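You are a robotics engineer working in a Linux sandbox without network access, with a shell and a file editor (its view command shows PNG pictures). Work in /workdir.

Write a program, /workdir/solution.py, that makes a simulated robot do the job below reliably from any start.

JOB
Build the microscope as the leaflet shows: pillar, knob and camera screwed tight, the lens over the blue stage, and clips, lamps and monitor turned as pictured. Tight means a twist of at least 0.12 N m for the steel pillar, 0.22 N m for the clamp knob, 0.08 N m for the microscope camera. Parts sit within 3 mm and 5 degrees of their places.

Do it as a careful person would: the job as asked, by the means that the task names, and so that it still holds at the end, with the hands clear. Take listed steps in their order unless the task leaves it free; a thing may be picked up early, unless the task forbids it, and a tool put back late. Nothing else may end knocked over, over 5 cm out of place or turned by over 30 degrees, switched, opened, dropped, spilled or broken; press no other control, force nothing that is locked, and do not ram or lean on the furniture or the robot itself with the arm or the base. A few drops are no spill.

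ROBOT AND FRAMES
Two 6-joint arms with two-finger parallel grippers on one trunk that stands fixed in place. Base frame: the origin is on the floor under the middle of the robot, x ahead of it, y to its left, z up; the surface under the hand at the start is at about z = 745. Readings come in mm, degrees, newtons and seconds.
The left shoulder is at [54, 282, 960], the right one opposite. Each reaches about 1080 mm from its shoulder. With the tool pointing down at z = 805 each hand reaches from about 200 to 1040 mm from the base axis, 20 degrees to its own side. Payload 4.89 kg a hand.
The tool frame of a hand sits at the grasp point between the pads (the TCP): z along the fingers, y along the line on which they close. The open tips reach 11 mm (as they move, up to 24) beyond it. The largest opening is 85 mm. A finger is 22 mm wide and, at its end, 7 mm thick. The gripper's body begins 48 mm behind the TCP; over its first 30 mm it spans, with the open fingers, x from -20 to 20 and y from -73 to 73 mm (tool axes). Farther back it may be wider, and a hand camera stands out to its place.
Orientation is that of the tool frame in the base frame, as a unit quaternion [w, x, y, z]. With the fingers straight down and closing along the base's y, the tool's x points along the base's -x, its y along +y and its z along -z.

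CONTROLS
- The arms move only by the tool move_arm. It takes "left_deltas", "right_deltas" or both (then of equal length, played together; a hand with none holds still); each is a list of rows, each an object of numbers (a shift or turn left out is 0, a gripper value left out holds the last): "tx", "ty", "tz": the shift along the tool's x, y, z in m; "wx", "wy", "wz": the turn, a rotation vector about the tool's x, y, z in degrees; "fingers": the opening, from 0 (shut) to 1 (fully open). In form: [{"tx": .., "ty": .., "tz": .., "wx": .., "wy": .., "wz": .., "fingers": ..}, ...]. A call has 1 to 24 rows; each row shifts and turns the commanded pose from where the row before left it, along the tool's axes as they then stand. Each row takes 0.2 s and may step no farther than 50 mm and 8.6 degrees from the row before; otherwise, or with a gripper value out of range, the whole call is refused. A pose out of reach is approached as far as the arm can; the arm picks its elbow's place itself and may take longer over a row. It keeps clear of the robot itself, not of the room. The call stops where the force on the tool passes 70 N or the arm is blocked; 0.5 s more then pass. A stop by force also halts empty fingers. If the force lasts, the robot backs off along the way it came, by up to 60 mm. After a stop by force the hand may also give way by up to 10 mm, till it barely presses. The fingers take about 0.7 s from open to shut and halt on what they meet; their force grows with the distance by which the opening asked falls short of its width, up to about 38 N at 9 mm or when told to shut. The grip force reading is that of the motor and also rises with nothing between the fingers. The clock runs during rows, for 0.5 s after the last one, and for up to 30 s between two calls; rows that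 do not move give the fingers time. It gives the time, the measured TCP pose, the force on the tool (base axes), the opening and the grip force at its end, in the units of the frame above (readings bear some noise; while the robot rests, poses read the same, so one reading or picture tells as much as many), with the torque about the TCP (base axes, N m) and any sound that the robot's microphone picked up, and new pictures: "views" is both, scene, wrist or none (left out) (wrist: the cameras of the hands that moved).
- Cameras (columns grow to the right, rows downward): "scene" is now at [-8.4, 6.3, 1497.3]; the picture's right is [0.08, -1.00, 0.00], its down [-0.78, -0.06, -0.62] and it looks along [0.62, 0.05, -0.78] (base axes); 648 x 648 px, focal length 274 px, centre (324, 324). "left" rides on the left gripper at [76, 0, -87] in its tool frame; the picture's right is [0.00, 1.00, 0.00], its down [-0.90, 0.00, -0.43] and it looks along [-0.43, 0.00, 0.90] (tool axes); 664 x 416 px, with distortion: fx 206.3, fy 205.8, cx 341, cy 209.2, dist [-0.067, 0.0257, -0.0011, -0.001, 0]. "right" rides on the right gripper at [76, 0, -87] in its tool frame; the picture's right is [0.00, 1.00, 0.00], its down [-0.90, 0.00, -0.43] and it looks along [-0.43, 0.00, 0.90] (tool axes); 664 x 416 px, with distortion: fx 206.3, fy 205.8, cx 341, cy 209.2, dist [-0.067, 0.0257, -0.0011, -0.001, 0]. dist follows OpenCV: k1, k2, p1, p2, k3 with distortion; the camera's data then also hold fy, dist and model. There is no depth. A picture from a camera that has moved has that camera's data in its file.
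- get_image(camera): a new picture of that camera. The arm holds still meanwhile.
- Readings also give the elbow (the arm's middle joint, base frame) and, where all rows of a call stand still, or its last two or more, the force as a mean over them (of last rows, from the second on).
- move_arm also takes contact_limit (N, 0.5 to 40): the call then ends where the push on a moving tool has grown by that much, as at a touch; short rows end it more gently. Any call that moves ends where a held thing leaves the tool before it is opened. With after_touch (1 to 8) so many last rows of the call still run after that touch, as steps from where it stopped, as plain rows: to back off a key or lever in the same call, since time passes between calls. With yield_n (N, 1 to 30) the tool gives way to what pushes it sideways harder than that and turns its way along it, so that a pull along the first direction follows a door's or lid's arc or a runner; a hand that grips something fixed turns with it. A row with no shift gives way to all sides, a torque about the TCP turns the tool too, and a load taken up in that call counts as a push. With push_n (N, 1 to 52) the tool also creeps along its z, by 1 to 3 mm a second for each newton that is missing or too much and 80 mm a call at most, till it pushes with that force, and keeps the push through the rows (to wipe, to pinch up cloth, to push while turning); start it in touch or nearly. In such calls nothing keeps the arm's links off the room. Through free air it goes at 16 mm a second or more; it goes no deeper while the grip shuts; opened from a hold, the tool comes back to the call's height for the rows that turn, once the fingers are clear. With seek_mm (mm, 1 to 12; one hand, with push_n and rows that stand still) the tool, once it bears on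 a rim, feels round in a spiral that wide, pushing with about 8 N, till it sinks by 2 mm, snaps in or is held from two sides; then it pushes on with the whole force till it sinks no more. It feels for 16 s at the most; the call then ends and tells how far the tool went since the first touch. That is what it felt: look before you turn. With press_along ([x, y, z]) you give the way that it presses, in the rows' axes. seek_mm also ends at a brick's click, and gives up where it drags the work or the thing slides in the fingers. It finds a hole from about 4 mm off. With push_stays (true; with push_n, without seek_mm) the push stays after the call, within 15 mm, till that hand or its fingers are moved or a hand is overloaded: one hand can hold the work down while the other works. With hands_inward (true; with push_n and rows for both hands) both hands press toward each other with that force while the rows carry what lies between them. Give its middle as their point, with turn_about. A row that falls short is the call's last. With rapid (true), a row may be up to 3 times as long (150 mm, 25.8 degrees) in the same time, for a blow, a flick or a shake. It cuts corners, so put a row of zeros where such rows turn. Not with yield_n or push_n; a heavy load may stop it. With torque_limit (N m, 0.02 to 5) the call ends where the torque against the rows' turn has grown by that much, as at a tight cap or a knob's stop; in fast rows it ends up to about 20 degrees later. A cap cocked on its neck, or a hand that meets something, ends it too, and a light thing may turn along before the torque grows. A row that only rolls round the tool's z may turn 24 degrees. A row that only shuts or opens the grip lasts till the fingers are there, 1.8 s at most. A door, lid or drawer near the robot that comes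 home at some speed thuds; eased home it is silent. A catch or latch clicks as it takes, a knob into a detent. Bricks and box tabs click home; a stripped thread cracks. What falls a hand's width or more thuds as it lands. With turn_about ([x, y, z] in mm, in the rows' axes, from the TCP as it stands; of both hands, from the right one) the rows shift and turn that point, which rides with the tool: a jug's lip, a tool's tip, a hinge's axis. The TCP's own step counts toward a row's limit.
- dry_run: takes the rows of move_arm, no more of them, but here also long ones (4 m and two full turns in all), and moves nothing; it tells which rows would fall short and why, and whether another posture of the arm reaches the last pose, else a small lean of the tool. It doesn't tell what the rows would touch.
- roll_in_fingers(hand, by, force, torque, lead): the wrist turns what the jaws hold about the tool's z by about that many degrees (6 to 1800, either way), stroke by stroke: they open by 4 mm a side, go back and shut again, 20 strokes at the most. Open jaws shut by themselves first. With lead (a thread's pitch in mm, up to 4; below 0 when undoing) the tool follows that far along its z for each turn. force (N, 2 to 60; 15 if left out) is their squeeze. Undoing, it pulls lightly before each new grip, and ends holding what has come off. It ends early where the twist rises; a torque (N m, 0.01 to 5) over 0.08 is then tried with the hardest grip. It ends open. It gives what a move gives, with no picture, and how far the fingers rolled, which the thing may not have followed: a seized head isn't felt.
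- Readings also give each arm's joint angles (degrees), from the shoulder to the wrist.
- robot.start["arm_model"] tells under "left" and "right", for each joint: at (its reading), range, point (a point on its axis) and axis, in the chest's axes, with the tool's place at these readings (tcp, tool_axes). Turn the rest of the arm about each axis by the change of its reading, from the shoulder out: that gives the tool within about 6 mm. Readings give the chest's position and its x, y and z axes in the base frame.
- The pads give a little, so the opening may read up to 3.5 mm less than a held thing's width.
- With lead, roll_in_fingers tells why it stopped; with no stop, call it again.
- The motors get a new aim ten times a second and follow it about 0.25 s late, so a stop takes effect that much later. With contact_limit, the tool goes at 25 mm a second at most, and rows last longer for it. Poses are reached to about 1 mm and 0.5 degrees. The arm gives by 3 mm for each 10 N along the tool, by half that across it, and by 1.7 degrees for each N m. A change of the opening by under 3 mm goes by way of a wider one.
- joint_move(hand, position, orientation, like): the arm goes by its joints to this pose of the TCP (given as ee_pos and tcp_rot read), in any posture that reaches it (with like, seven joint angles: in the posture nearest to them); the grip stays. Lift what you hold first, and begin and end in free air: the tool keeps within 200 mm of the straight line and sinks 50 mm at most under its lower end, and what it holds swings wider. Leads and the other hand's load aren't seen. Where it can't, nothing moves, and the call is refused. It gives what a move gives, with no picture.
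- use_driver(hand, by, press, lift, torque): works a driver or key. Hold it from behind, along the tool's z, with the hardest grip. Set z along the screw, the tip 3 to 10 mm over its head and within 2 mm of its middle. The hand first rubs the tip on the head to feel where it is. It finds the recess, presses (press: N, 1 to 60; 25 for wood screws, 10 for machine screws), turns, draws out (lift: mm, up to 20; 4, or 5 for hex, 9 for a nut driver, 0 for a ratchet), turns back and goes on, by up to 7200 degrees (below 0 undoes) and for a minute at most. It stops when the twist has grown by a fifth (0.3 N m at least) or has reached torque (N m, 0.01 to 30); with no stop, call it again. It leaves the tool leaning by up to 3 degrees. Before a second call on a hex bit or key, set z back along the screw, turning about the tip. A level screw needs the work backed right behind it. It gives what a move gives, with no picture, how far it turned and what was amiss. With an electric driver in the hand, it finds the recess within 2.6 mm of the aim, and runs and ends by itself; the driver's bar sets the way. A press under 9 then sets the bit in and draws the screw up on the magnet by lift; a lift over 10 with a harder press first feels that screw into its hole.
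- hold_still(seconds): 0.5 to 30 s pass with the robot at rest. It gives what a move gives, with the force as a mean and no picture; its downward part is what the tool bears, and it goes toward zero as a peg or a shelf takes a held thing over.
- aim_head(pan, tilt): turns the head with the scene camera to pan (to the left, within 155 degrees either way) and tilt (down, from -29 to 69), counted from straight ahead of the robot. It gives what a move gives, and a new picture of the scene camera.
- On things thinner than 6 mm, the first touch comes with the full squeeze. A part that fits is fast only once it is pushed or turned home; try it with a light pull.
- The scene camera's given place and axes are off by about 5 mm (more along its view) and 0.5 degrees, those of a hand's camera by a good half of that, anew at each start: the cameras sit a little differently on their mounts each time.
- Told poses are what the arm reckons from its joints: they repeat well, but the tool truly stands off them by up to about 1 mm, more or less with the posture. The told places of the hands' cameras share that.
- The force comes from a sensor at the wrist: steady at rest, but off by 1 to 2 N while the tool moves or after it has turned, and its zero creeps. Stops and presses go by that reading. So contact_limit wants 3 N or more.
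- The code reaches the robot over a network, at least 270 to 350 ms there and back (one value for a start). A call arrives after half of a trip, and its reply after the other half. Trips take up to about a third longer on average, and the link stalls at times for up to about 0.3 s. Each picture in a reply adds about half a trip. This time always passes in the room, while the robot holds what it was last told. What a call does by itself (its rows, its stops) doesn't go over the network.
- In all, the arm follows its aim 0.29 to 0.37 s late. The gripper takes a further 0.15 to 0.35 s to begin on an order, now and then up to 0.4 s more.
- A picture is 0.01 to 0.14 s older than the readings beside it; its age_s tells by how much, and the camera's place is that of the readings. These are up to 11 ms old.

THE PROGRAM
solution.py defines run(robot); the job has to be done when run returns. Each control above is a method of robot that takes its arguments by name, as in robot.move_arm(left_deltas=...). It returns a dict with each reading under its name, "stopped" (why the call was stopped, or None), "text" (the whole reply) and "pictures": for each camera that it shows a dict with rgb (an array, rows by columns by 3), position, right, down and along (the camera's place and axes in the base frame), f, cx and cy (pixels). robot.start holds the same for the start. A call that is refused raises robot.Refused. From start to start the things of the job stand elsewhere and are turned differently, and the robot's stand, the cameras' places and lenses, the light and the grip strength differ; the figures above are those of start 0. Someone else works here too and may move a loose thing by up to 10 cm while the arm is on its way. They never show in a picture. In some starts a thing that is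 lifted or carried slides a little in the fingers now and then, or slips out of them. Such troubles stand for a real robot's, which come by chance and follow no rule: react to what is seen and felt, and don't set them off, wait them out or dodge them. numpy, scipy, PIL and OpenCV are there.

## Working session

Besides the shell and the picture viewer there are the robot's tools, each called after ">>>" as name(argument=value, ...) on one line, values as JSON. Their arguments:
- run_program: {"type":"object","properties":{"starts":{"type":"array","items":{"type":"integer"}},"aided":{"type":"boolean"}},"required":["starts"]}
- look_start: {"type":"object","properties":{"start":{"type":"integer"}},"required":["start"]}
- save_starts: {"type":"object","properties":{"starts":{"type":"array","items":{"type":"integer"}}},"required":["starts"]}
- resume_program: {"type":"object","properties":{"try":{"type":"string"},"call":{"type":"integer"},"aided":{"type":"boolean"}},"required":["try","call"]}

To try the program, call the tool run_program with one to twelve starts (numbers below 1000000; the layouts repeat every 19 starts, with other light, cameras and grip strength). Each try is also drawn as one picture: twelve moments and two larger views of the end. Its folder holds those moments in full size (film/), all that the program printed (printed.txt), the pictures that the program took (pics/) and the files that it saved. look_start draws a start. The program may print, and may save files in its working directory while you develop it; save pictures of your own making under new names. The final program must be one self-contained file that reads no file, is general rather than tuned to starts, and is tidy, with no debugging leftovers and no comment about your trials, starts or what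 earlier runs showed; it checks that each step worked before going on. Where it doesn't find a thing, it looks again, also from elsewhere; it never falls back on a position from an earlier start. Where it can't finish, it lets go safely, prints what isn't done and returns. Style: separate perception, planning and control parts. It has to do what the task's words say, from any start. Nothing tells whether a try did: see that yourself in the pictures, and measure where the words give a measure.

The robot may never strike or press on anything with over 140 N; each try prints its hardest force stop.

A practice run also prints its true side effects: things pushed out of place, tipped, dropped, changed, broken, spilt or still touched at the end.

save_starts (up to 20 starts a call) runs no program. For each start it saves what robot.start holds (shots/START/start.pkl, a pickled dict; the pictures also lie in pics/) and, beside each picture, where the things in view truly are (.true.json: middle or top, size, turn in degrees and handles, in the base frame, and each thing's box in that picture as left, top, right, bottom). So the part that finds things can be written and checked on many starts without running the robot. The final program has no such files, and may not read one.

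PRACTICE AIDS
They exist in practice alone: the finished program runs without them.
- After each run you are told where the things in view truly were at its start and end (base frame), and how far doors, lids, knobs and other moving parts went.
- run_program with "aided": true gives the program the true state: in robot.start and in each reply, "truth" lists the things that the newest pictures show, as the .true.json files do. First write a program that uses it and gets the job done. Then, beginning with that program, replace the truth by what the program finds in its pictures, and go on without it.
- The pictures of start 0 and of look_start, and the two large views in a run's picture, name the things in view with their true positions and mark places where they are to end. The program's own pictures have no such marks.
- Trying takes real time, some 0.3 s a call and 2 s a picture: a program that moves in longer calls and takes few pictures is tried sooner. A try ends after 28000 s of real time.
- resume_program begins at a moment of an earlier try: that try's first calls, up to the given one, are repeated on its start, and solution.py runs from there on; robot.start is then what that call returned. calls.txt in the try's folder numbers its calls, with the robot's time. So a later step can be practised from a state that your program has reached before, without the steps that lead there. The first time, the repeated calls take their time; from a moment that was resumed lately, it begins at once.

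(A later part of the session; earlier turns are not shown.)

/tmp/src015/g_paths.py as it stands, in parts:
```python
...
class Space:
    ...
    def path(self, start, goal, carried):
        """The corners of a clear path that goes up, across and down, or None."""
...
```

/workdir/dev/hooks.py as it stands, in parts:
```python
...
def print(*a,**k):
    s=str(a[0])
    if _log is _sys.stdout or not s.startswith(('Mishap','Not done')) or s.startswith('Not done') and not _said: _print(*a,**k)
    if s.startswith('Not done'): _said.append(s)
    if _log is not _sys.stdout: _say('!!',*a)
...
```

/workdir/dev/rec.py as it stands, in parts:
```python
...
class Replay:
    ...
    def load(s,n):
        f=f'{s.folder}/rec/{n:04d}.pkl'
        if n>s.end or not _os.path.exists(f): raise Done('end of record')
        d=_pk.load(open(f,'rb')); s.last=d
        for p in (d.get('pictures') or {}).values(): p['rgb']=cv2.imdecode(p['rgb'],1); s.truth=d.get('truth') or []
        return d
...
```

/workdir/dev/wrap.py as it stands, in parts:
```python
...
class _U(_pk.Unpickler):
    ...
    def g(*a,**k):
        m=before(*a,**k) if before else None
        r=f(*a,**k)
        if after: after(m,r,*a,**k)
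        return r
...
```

```bash
cd /workdir && head -8 runs/022_start97/printed.txt | cut -c1-200; wc -c runs/00*/printed.txt runs/010*/printed.txt runs/013*/printed.txt runs/017*/printed.txt runs/018*/printed.txt dev/e[123].py; cat dev/e3.py; cat runs/018*/printed.txt | cut -c1-200 | head -60
```

```text
roll 720 False 720.0  {'base': -77.0, 'arm': -72.0, 'washer': -92.0, 'pillar': -65.0, 'knob': -106.0}
roll 720 True 667.0 the twist at the wrist rose to the torque asked for {'base': -77.0, 'arm': -72.0, 'washer': -92.0, 'pillar': -63.0, 'knob': -106.0}
roll 45 True 0.0 the twist at the wrist rose to the torque asked for {'base': -77.0, 'arm': -72.0, 'washer': -92.0, 'pillar': -62.0, 'knob': -106.0}
pinched 0.00 {'base': -77.0, 'arm': -72.0, 'washer': -92.0, 'pillar': -62.0, 'knob': -106.0}
0.6:-0.23 2.0:-0.21 2.6:-0.21 3.7:-0.19 [-77.0, -72.0, -92.0, -58.0, -106.0] 4.8:-0.19 5.9:-0.18 6.8:-0.16 7.7:-0.17 [-77.0, -72.0, -92.0, -54.0, -106.0] 8.9:-0.16 9.9:-0.16 10.9:-0.12 11.7:-0.12 [-77
13.3:0.11 12.6:0.12 11.5:0.13 10.3:0.14 [-77.0, -72.0, -92.0, -52.0, -106.0] 9.6:0.14 8.3:0.16 7.6:0.16 6.3:0.18 [-77.0, -72.0, -92.0, -56.0, -106.0] 5.5:0.18 4.5:0.18 3.5:0.22 2.7:0.17 [-77.0, -72.0,
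{'base': -77.0, 'arm': -72.0, 'washer': -92.0, 'pillar': -65.0, 'knob': -106.0}
roll 720 False 720.0  {'base': -77.0, 'arm': -77.0, 'washer': -99.0, 'pillar': -65.0, 'knob': -75.0}
 3711 runs/003_start0/printed.txt
 2995 runs/004_start0/printed.txt
 8197 runs/005_start0/printed.txt
 7440 runs/006_start0/printed.txt
 4865 runs/007_start0/printed.txt
 2879 runs/008_start0/printed.txt
 5604 runs/009_start0/printed.txt
 3150 runs/010_start0/printed.txt
 1246 runs/013_start0/printed.txt
  521 runs/017_start49/printed.txt
  504 runs/018_start49/printed.txt
  593 dev/e1.py
 1350 dev/e2.py
 1611 dev/e3.py
44666 total
def aim(b,h,c,yaw,dist,tilt=0,roll=0):
    R=Rz(yaw)@Ry(-tilt)@Rx(roll)@DOWN
    d=R@np.array([-np.sin(np.radians(10)),0,np.cos(np.radians(10))])
    return b.look(h,np.array(c)-d*dist,R)
def grip(b,h,f,views='wrist'):
    b.last=b.r.move_arm(**{h+'_deltas':[{'fingers':f},{},{}]},views=views)
def run(robot):
    robot=Recorder(robot); b=Bot(robot)
    c=[422,20,761]
    for h,o,sg in [('left','right',1),('right','left',-1)]:
        b.go(o,[500,-400*sg,1000],DOWN)
        b.go(h,[450,20,1000],DOWN)
        for y,d,t,r in [(0,270,0,0),(-120,200,0,0),(-60,200,0,0),(0,200,0,0),(60,200,0,0),(120,200,0,0),(80*sg,190,40,0),(40*sg,190,40,0),(-40*sg,200,20,0),(0,150,0,0)]:
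            aim(b,h,c,y,d,t,r)
        b.go(h,[410,20,800],DOWN,views='wrist')
        for f in [.75,.5,.25,0]: grip(b,h,f)
        for f in [0,.25,.5,.75,1]:
            grip(b,h,f,'none')
            b.go(h,[410,20,790],DOWN)
            r=b.go(h,[410,20,765],DOWN,step=1.1,contact_limit=4)
            print(f,r[h+'_ee_pos'],r[h+'_opening'],r[h+'_wrist_force'],r['stopped'])
            b.go(h,[410,20,800],DOWN)
        b.go(h,[450,20,1000],DOWN)
    b.go('right',[500,-300,1050],DOWN)
    b.go('left',[480,120,950],DOWN)
    R=Rz(90)@Ry(-70)@DOWN
    b.look('right',[480,-130,1030],R)
    for f,y in [(1,90),(0.5,90),(0,90),(0,0),(1,-90)]:
        b.go('left',[480,120,950],Rz(y)@DOWN,fingers=f); grip(b,'left',f,'none')
        robot.get_image(camera='right')
    print(robot.dry_run(left_deltas=[dict(tx=0.5),dict(tz=-0.9)]))
    print(robot.dry_run(left_deltas=[dict(tx=0.05)]))
    print(robot.get_image(camera='scene').keys())
0.0 M0.00 p-73 | 0.0 M0.00 p-73 | -1.1 M0.00 p-73 | -2.2 M-0.01 p-73 | -1.1 M-0.01 p-73 | -0.1 M-0.01 p-73 | 0.8 M0.00 p-73 | 2.0 M0.01 p-73 | 3.0 M0.00 p-73 | 4.0 M0.01 p-73 | 4.9 M0.00 p-73 | 6.0 M0
```

```bash
cd /workdir && cat runs/017*/printed.txt; echo; cat runs/018*/printed.txt; echo; cat runs/013*/printed.txt; echo; cut -c1-260 runs/010*/printed.txt; echo; cut -c1-200 runs/009*/printed.txt | tail -32
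```

```text
0.0 M0.00 p-73 a-91 w-95 k58 | 0.0 M0.01 p-73 | -0.6 M0.21 p-73 | -1.5 M0.23 p-73 | -1.2 M-0.15 p-73 | -0.2 M-0.18 p-73 | 0.7 M-0.17 p-72 | 1.5 M-0.21 p-72 | 2.9 M-0.17 p-71 | 3.5 M-0.18 p-71 | 4.7 M-0.19 p-70 | 5.5 M-0.20 p-69 | 6.8 M-0.18 p-68 | 9.6 M-0.18 p-65 | 14.9 M-0.12 p-60 | 10.5 M0.18 p-63 | 7.6 M0.19 p-66 | 6.4 M0.22 p-66 | 5.6 M0.20 p-67 | 4.5 M0.21 p-68 | 3.5 M0.22 p-69 | 2.4 M0.20 p-70 | 1.6 M0.20 p-71 | 0.4 M0.19 p-72 | -0.4 M0.22 p-73 | -1.7 M0.23 p-73 | END calls 54 pictures 26 real 82 cpu 1 mem 92

0.0 M0.00 p-73 | 0.0 M0.00 p-73 | -1.1 M0.00 p-73 | -2.2 M-0.01 p-73 | -1.1 M-0.01 p-73 | -0.1 M-0.01 p-73 | 0.8 M0.00 p-73 | 2.0 M0.01 p-73 | 3.0 M0.00 p-73 | 4.0 M0.01 p-73 | 4.9 M0.00 p-73 | 6.0 M0.00 p-73 | 7.0 M-0.01 p-73 | 9.9 M0.00 p-73 | 14.9 M0.02 p-73 | 10.1 M0.01 p-73 | 7.1 M-0.01 p-73 | 6.0 M0.00 p-73 | 4.9 M0.00 p-73 | 4.2 M0.00 p-73 | 3.0 M0.00 p-73 | 2.0 M0.00 p-73 | 0.8 M-0.01 p-73 | 0.0 M-0.01 p-73 | -1.1 M-0.01 p-73 | -2.0 M0.01 p-73 | END calls 54 pictures 26 real 50 cpu 1 mem 93

still 0.0 0.0 0.1 |0.0 0.0 0.0 |0.0 0.0 0.0 |0.0 0.0 0.0 |0.0 0.0 0.0 |
tiny 0.0 0.0 0.5 |0.1 -0.3 0.2 |0.1 -0.3 0.7 |-0.1 -0.2 0.0 |-0.1 -0.2 0.5 |0.0 -0.4 0.2 |-0.1 -0.4 0.7 |0.2 -0.2 0.2 |
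5mm 0.1 -0.1 0.0 |-0.3 -0.1 0.3 |0.1 -0.1 -0.2 |0.1 -0.4 -0.1 |0.2 -0.1 -0.2 |0.0 -0.3 0.0 |0.1 -0.2 0.1 |0.1 -0.2 -0.4 |
15mm slow 0.0 0.0 0.1 |-0.1 -0.3 -0.2 |-0.6 -0.4 -0.1 |-0.3 -0.3 0.1 |-0.1 -0.4 0.0 |
big+still -0.6 -0.4 0.1 |-0.6 -0.4 0.6 ||-0.2 -0.5 -0.1 |-0.4 -0.3 0.0 ||-0.3 0.7 -0.1 |-0.1 0.0 0.2 ||-0.2 -0.6 -0.3 |-0.2 -0.1 -0.2 ||0.1 0.3 0.2 |-0.6 0.2 0.0 ||
inside p [446.1  22.5 906.4] yaw 94.9 w 0.0 gf 27.8 f [0.3 0.2 0. ] t [-0.04, 0.04, 0.01] []
near p [445.3  29.5 906. ] yaw 94.9 w 0.0 gf 28.4 f [-0.2 -2.6 -0.1] t [0.02, -0.03, -0.02] []
   T [('microscope base', [422.0, 20.0, 764.0], 95.0, 0, [745.0, 784.0]), ('focus arm', [395.0, 48.0, 882.0], 95.0, 0, [862.0, 902.0]), ('clamp knob', [346.0, 13.0, 914.0], 148.0, 0, [905.0, 924.0])]
push p [444.9  31.4 906. ] yaw 94.9 w 0.0 gf 27.6 f [-1.  -2.8 -0.3] t [0.03, -0.01, 0.0] []
   T [('microscope base', [422.0, 20.0, 764.0], 95.0, 0, [745.0, 784.0]), ('focus arm', [394.0, 49.0, 882.0], 96.0, 0, [862.0, 902.0]), ('clamp knob', [346.0, 13.0, 914.0], 148.0, 0, [905.0, 924.0])]

held p [445.9  22.6 960.7] yaw 95.5 w 44.0 gf 36.9 f [-0.1 -0.3  2.6] t [0.04, 0.0, 0.0] []
free turn p [445.9  22.4 960.8] yaw 85.6 w 44.0 gf 36.8 f [-1.1 -0.3  0.6] t [0.03, -0.15, 0.03] []
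free turn p [445.8  22.3 960.8] yaw 75.8 w 44.0 gf 36.4 f [-0.3  0.   2. ] t [-0.05, -0.04, 0.06] []
   T [('microscope base', [422.0, 20.0, 764.0], 95.0, 0, [745.0, 784.0]), ('focus arm', [395.0, 48.0, 881.0], 95.0, 0, [861.0, 902.0]), ('zoom lens', [446.0, 22.0, 869.0], 26.0, 0, [823.0, 916.0]), ('microscope camera', [446.0, 22.0, 934.0], 76.0, 0, [911.0, 9
push 8 p [446.2  22.5 960.3] yaw 75.8 w 44.0 gf 36.7 f [-1.1 -1.   9.1] t [-0.04, 0.1, 0.1] []
 turn p [446.6  22.4 960.3] yaw 63.9 w 44.0 gf 37.5 f [-0.8 -0.6  9.2] t [-0.12, 0.15, 0.08] []
 turn p [447.   22.1 960.2] yaw 52.0 w 44.0 gf 36.7 f [-1.4 -0.2  7. ] t [-0.12, -0.04, 0.11] []
 turn p [447.   21.9 960.2] yaw 40.0 w 44.0 gf 36.6 f [-1.2  0.2  8.5] t [-0.28, 0.07, 0.13] []
   T [('microscope base', [422.0, 20.0, 764.0], 95.0, 0, [745.0, 784.0]), ('focus arm', [396.0, 48.0, 881.0], 95.0, 1, [860.0, 902.0]), ('zoom lens', [446.0, 21.0, 869.0], -4.0, 1, [822.0, 915.0]), ('steel pillar', [346.0, 13.0, 845.0], 1.0, 0, [772.0, 918.0])
push 16 p [446.9  22.3 959.7] yaw 39.6 w 44.0 gf 37.0 f [ 0.1 -1.1 15. ] t [-0.13, 0.02, 0.15] []
 turn p [446.9  22.4 959.7] yaw 27.9 w 44.0 gf 36.9 f [-0.4 -0.3 15.2] t [-0.26, -0.04, 0.21] []
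 turn p [446.7  22.5 959.5] yaw 16.1 w 44.0 gf 36.7 f [-0.5 -0.7 14.8] t [-0.19, -0.08, 0.22] []
 turn p [447.   22.3 959.2] yaw 3.7 w 44.0 gf 36.1 f [-0.5 -0.1 14. ] t [-0.43, -0.31, 0.19] []
   T [('microscope base', [422.0, 20.0, 764.0], 95.0, 0, [745.0, 784.0]), ('focus arm', [395.0, 48.0, 881.0], 95.0, 1, [860.0, 902.0]), ('zoom lens', [446.0, 22.0, 868.0], -29.0, 1, [822.0, 915.0]), ('steel pillar', [346.0, 13.0, 845.0], 1.0, 0, [772.0, 918.0]
push 25 p [447.3  22.7 958.6] yaw 3.7 w 44.0 gf 36.6 f [-2.1 -1.2 24.8] t [-0.33, -0.13, 0.23] []
 turn p [447.   22.8 958.4] yaw -8.1 w 44.0 gf 36.8 f [-3.3 -1.3 25.3] t [-0.36, -0.25, 0.27] []
 turn p [446.9  23.1 958.2] yaw -20.0 w 44.0 gf 36.8 f [-3.4 -1.4 24.8] t [-0.38, -0.23, 0.34] []
 turn p [447.1  22.6 957.8] yaw -32.0 w 44.0 gf 36.7 f [-3.1  0.8 24.3] t [-0.39, -0.22, 0.28] []
   T [('microscope base', [422.0, 20.0, 764.0], 95.0, 0, [745.0, 784.0]), ('focus arm', [396.0, 48.0, 881.0], 95.0, 1, [859.0, 902.0]), ('zoom lens', [446.0, 23.0, 868.0], -64.0, 1, [821.0, 915.0]), ('steel pillar', [346.0, 13.0, 845.0], 1.0, 0, [772.0, 918.0]
up p [447.   22.4 958.3] yaw -32.5 w 44.0 gf 36.4 f [-1.   1.2  4.6] t [-0.41, -0.5, 0.15] []
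   T [('microscope base', [422.0, 20.0, 764.0], 95.0, 0, [745.0, 784.0]), ('focus arm', [396.0, 48.0, 881.0], 95.0, 0, [861.0, 902.0]), ('zoom lens', [446.0, 22.0, 869.0], -65.0, 0, [823.0, 916.0]), ('steel pillar', [346.0, 13.0, 845.0], 1.0, 0, [772.0, 918.0]

   T [('clamp knob', [346.0, 13.0, 922.0], 174.0, 0, [912.0, 931.0])]
roll p [345.8  13.2 941. ] yaw -90.0 w 53.6 gf 0.0 f [-1.5  2.5 -4. ] t [-0.28, -0.22, 0.1] ['fingers rolled: 720.0', 'strokes: 5']
   T [('microscope base', [422.0, 20.0, 764.0], 95.0, 0, [745.0, 784.0]), ('focus arm', [395.0, 48.0, 881.0], 95.0, 2, [858.0, 903.0]), ('steel pillar', [346.0, 13.0, 845.0], 0.0, 0, [772.0, 918.0]), 
roll p [345.7  12.7 940.2] yaw -89.7 w 53.6 gf 0.1 f [-1.8  2.5 -4.1] t [-0.29, -0.26, 0.09] ['fingers rolled: 720.0', 'strokes: 5']
   T [('microscope base', [422.0, 20.0, 764.0], 95.0, 0, [745.0, 784.0]), ('focus arm', [395.0, 48.0, 881.0], 95.0, 2, [858.0, 903.0]), ('steel pillar', [346.0, 13.0, 845.0], 0.0, 0, [772.0, 918.0]), 
roll p [345.5  12.7 938.8] yaw -89.2 w 53.3 gf 0.1 f [-2.1  2.3 -4.1] t [-0.26, -0.3, 0.1] ['fingers rolled: 720.0', 'strokes: 5']
   T [('microscope base', [422.0, 20.0, 764.0], 95.0, 0, [745.0, 784.0]), ('focus arm', [395.0, 48.0, 882.0], 94.0, 0, [861.0, 902.0]), ('steel pillar', [346.0, 13.0, 845.0], 0.0, 0, [772.0, 918.0]), 
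roll p [345.3  12.3 939.5] yaw 73.9 w 52.4 gf 0.1 f [ 0.2  0.4 -0.4] t [-0.07, 0.04, 0.01] ['fingers rolled: 8.0', 'strokes: 2', 'stopped: the twist at the wrist rose to the torque asked for']
   T [('microscope base', [422.0, 20.0, 764.0], 95.0, 0, [745.0, 784.0]), ('focus arm', [395.0, 47.0, 882.0], 94.0, 0, [862.0, 902.0]), ('steel pillar', [346.0, 13.0, 845.0], 0.0, 0, [772.0, 918.0]), 
picked p [601.1  49.  831.6] yaw -0.1 w 45.6 gf 36.6 f [-1.   1.5 -1.5] t [-0.15, -0.14, 0.06] []
lens left -0.1 p [446.   21.8 910.6] yaw -0.1 w 45.6 gf 36.6 f [ 0.1  0.1 -1.4] t [-0.02, 0.02, 0.01] []
   T [('focus arm', [395.0, 48.0, 882.0], 95.0, 0, [862.0, 902.0]), ('zoom lens', [445.0, 22.0, 870.0], 62.0, 0, [824.0, 917.0])]
   T [('zoom lens', [445.0, 22.0, 870.0], 62.0, 0, [824.0, 916.0])]
picked p [ 649.4 -199.4  783. ] yaw 8.9 w 44.0 gf 36.8 f [0.2 0.  0.6] t [0.02, 0.05, -0.01] []
camera left 3.1 p [ 519.3 -439.9  783. ] yaw -90.1 w 44.0 gf 36.7 f [-0.2  0.   0.1] t [-0.03, -0.09, 0.01] ['stopped in row 14 (right hand): F']
   T [('microscope camera', [519.0, -438.0, 767.0], 0.0, 90, [745.0, 789.0])]
tilted p [ 519.6 -448.8  776.2] yaw -90.1 w 44.0 gf 37.3 f [ 0.5  0.3 -1.1] t [0.07, 0.05, 0.03] []
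   T [('microscope camera', [519.0, -441.0, 768.0], 0.0, 0, [745.0, 791.0])]
[ 518.82 -440.76  745.6 ] -0.17662501576466558
picked p [ 519.3 -441.1  791.7] yaw -0.0 w 44.0 gf 36.5 f [ 1.1 -0.6  1.5] t [0.04, 0.16, -0.05] []
camera left 1.4 p [444.6  22.6 960.4] yaw 94.9 w 44.0 gf 37.1 f [-0.3 -0.5  0.7] t [0.01, -0.02, 0.02] ['stopped in row 13 (right hand): F']
   T [('microscope camera', [445.0, 22.0, 937.0], 95.0, 0, [914.0, 960.0])]
roll p [445.4  22.3 959.5] yaw -84.6 w 65.1 gf 0.1 f [-1.6  2.7 -4.3] t [-0.31, -0.24, 0.11] ['fingers rolled: 720.0', 'strokes: 5']
   T [('microscope base', [422.0, 20.0, 764.0], 95.0, 0, [745.0, 784.0]), ('focus arm', [395.0, 48.0, 882.0], 95.0, 0, [861.0, 902.0]), ('zoom lens', [445.0, 23.0, 870.0], 28.0, 0, [823.0, 916.0]), ('
roll p [445.7  22.2 959.6] yaw -84.9 w 65.1 gf 0.2 f [-2.3  2.5 -3.8] t [-0.3, -0.32, 0.11] ['fingers rolled: 720.0', 'strokes: 5']
   T [('microscope base', [422.0, 20.0, 764.0], 95.0, 0, [745.0, 784.0]), ('focus arm', [395.0, 48.0, 882.0], 95.0, 0, [861.0, 902.0]), ('zoom lens', [445.0, 22.0, 870.0], 43.0, 0, [823.0, 916.0]), ('
roll p [446.2  22.6 960.6] yaw -84.4 w 65.1 gf 0.1 f [-2.2  2.6 -4.5] t [-0.29, -0.33, 0.1] ['fingers rolled: 720.0', 'strokes: 5']
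   T [('microscope base', [422.0, 20.0, 764.0], 95.0, 0, [745.0, 784.0]), ('focus arm', [395.0, 48.0, 882.0], 95.0, 0, [861.0, 902.0]), ('zoom lens', [446.0, 22.0, 870.0], 46.0, 0, [823.0, 916.0]), ('
picked p [571.3 325.  873.7] yaw -89.8 w 16.1 gf 37.5 f [-1.2  4.3 -0.6] t [-0.63, -0.18, -0.03] []
monitor left -0.7 p [340.   91.  994.5] yaw 94.9 w 16.1 gf 37.3 f [-0.1  0.1  0.1] t [0.0, -0.02, 0.01] ['stopped in row 3 (left hand): F']
   T [('small monitor', [340.0, 91.0, 935.0], 95.0, 0, [876.0, 994.0])]
   T [('small monitor', [340.0, 91.0, 935.0], 95.0, 0, [876.0, 994.0])]
```

```bash
cd /workdir && export OMP_NUM_THREADS=1; python3 - <<'E'
import glob,pickle,re
for f in sorted(glob.glob('/workdir/runs/01[569]*/trace.txt')+glob.glob('/workdir/runs/02*/trace.txt')):
    L=open(f).read().split('\n'); d=f[:-10]
    P=[int(l[:4]) for l in L if ' pinch 20 ' in l]
    if not P: continue
    r=pickle.load(open(f'{d}/rec/{P[0]:04d}.pkl','rb'))
    R=[' '.join(l.split()[2:4]).replace('False','F').replace('True','T').replace('.0','') for l in L if ' roll ' in l]
    print(d[-11:],'%.1f'%max(r['left_grasp_force'],r['right_grasp_force']),'|'.join(R[:10]))
E
```

```text
015_start38 28.8 F 720|T 669
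015_start39 41.7 F 720|T 666
015_start40 27.9 F 720|T 665
015_start41 33.1 F 720|T 667
015_start42 32.0 F 720|T 669
015_start43 33.1 F 720|T 665
015_start45 34.5 F 720|T 669|F 720|F 720|F 720|T 8|T 0|F 720|F 533
016_start47 41.6 F 720|T 664|T 0|F 720|F 720|F 720|T 7|T 0|T 0|T 0
016_start48 37.7 F 720|T 666|T 0|F 720|F 720|F 720|T 8|T 0|T 0|T 0
016_start49 28.3 F 720|T 674|T 0|F 720|F 720|F 720|T 8|T 0|F 720|F 720
016_start51 35.0 F 720|F 720|T 1|T 0|F 720|F 720|F 720|T 9|T 0|F 720
016_start53 29.7 F 720|T 672|T 1|F 720|F 720|F 720|T 9|T 0|T 0|T 0
016_start55 22.0 F 720|T 671|T 1|F 720|F 720|F 720|T 9|T 0|T 0|T 0
019_start57 23.5 F 720|T 672|T 0|F 720|F 720|F 720|T 8|T 0|F 720|F 720
019_start69 29.0 F 720|T 667|T 0|F 720|F 720|F 720|T 9|T 0|F 720|F 720
019_start71 41.0 F 720|T 664|T 0|F 720|F 720|F 720|T 8|T 0|F 720|F 720
020_start59 31.1 F 720|T 666|T 0|F 720|F 720|F 720|T 0|T 0|F 720|F 720
020_start60 34.0 F 720|F 720|T 1|T 1|F 720|F 720|F 720|T 9|T 0|F 720
020_start63 43.7 F 720|T 666|T 0
020_start77 25.7 F 720|T 665|T 0|F 720|F 720|F 720|T 8|T 0|F 720|F 720
020_start81 36.5 F 720|T 672|T 1|F 720|F 720|F 720|T 9|T 1|F 720|F 720
020_start84 24.7 F 720|T 668|T 0|F 720|F 720|F 720|T 8|T 12|F 720|F 720
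020_start92 38.5 F 720|T 671|T 0|F 720|F 720|F 720|T 9|T 0|F 720|F 720
020_start94 34.7 F 720|T 670|T 0|F 720|F 720|F 720|T 8|T 0|F 720|F 720
21_start103 26.4 F 720|F 720|T 16|T 0
021_start61 44.5 F 720|T 670|T 0|F 720|F 720|F 720|T 8|T 0|F 720|F 720
021_start64 24.6 F 720|T 669|T 0|F 720|F 720|F 720|T 8|T 0|F 720|F 720
021_start67 23.8 F 720|T 669|T 0|F 720|F 720|F 720|T 9|T 0|F 720|F 720
021_start70 25.6 F 720|F 720|T 0|T 0|F 720|F 720|F 720|T 7|T 0|F 720
021_start72 29.4 F 720|T 668|T 1|F 720|F 720|F 720|T 9|T 1|F 720|F 720
021_start74 26.5 F 720|T 673|T 11|F 720|F 720|F 720|T 9|T 0|F 720|F 720
021_start82 38.1 F 720|T 664|T 0|F 720|F 720|F 720|T 7|T 0|F 720|F 720
022_start97 41.2 F 720|T 667|T 0|F 720|F 720|F 720|T 8|T 0
```

```bash
cd /workdir && export OMP_NUM_THREADS=1; cat > dev/tight.py <<'E'
import glob,pickle,re,os,sys
w=lambda a:(a+180)%360-180
for f in sorted(sum([glob.glob('/workdir/runs/%s*/trace.txt'%p) for p in sys.argv[1:]],[])):
    L=open(f).read().split('\n'); d=f[:-10]; ld=lambda n:pickle.load(open(f'{d}/rec/{n:04d}.pkl','rb'))
    P=[int(l[:4]) for l in L if ' pinch 20 ' in l]
    if not P: continue
    r=ld(P[0]); cur=None; R={}
    for l in L:
        if ' == ' in l: cur=l.split()[-2]
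        if ' roll ' in l or 'twist' in l: R.setdefault(cur,[]).append(int(l[:4]))
    N=[int(g[-8:-4]) for g in sorted(glob.glob(d+'/rec/*.pkl')) if os.path.getsize(g)>6e4 and int(g[-8:-4])>P[0]]
    Y={};y={}
    for n in N:
        y=dict(y,**{t['name'].split()[-1]:t['yaw'] for t in ld(n).get('truth') or []}); Y[n]=y
    out=''
    for k,h in (('pillar','base'),('knob','pillar'),('camera','lens')):
        if k not in R or k not in y: continue
        rel=lambda n:Y[n][k]-Y[n][h]
        a=max(n for n in N if n<R[k][0]); b=[n for n in N if n>R[k][-1]]
        if b: out+=' %s %+.0f end %+.0f;'%(k,w(rel(b[0])-rel(a)),w(rel(b[-1])-rel(a)))
    print(d[-11:],'%.0f'%max(r['left_grasp_force'],r['right_grasp_force']),out,[l.split()[2] for l in L if 'twist' in l])
E
python3 dev/tight.py 016 019 02
```

```text
016_start47 42  pillar +3 end +3; knob -32 end -32; camera +6 end +5; ['0.28', '0.3', '0.32']
016_start48 38  pillar +1 end +2; knob -29 end -29; camera +1 end +0; ['0.03', '0.02', '0.01', '-0.01', '-0.05', '-0.11']
016_start49 28  pillar +0 end +2; knob -30 end -29; camera +0 end -1; ['-0.05', '0.0', '-0.01', '0.07', '0.05', '0.03']
016_start51 35  pillar +1 end +4; knob -27 end -31; camera +0 end +1; ['0.07', '0.1', '0.08']
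016_start53 30  pillar +4 end +2; knob -35 end -35; camera +1 end +0; ['0.16', '0.16', '0.16', '0.17', '0.21', '0.2']
016_start55 22  pillar +1 end +2; knob -30 end -30; camera +0 end +0; ['0.18', '0.18', '0.18', '0.25', '0.26', '0.27']
019_start57 24  pillar +0 end +2; knob -27 end -27; camera +4 end +4; ['0.25', '0.23']
019_start69 29  pillar +0 end +2; knob -33 end -32; camera +5 end +5; ['0.07', '0.04', '0.11', '0.06', '0.07', '0.06', '0.06', '0.06', '0.06', '0.11']
019_start71 41  pillar +0 end +1; knob -23 end -23; camera +0 end +0; ['0.05', '0.07', '0.18']
020_start59 31  pillar +3 end +3; knob -21 end -21; camera +0 end +0; ['0.20']
020_start60 34  pillar +0 end +3; knob -34 end -34; camera +0 end +0; ['0.19']
020_start63 44  pillar +0 end +0; []
020_start77 26  pillar +0 end +3; knob -25 end -25; camera +0 end +0; ['0.16']
020_start81 36  pillar +4 end +0; knob -25 end -24; camera +0 end -1; ['0.17']
020_start84 25  pillar +1 end +0; knob -26 end -27; camera +0 end +0; ['0.20', '0.20']
020_start92 38  pillar +5 end +2; knob -27 end -27; camera +0 end +0; ['0.15']
020_start94 35  pillar +2 end +5; knob -24 end -25; camera +0 end +0; ['0.19']
21_start103 26  pillar +0 end +0; []
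021_start61 44  pillar +3 end +1; knob -28 end -28; camera +0 end +0; ['0.20']
021_start64 25  pillar +1 end -1; knob -28 end -28; camera -1 end +0; ['0.19']
021_start67 24  pillar +0 end +2; knob -29 end -29; camera -1 end -1; ['0.20']
021_start70 26  pillar +0 end +0; knob -21 end -21; camera +0 end +1; ['0.19']
021_start72 29  pillar +0 end +2; knob -33 end -33; camera -1 end +0; ['0.12']
021_start74 26  pillar -1 end +1; knob -31 end -31; camera +7 end +7; ['0.27']
021_start82 38  pillar +5 end +2; knob -26 end -26; camera +0 end +0; ['0.11']
022_start97 41  pillar +3 end +0; knob -20 end -25; []
```

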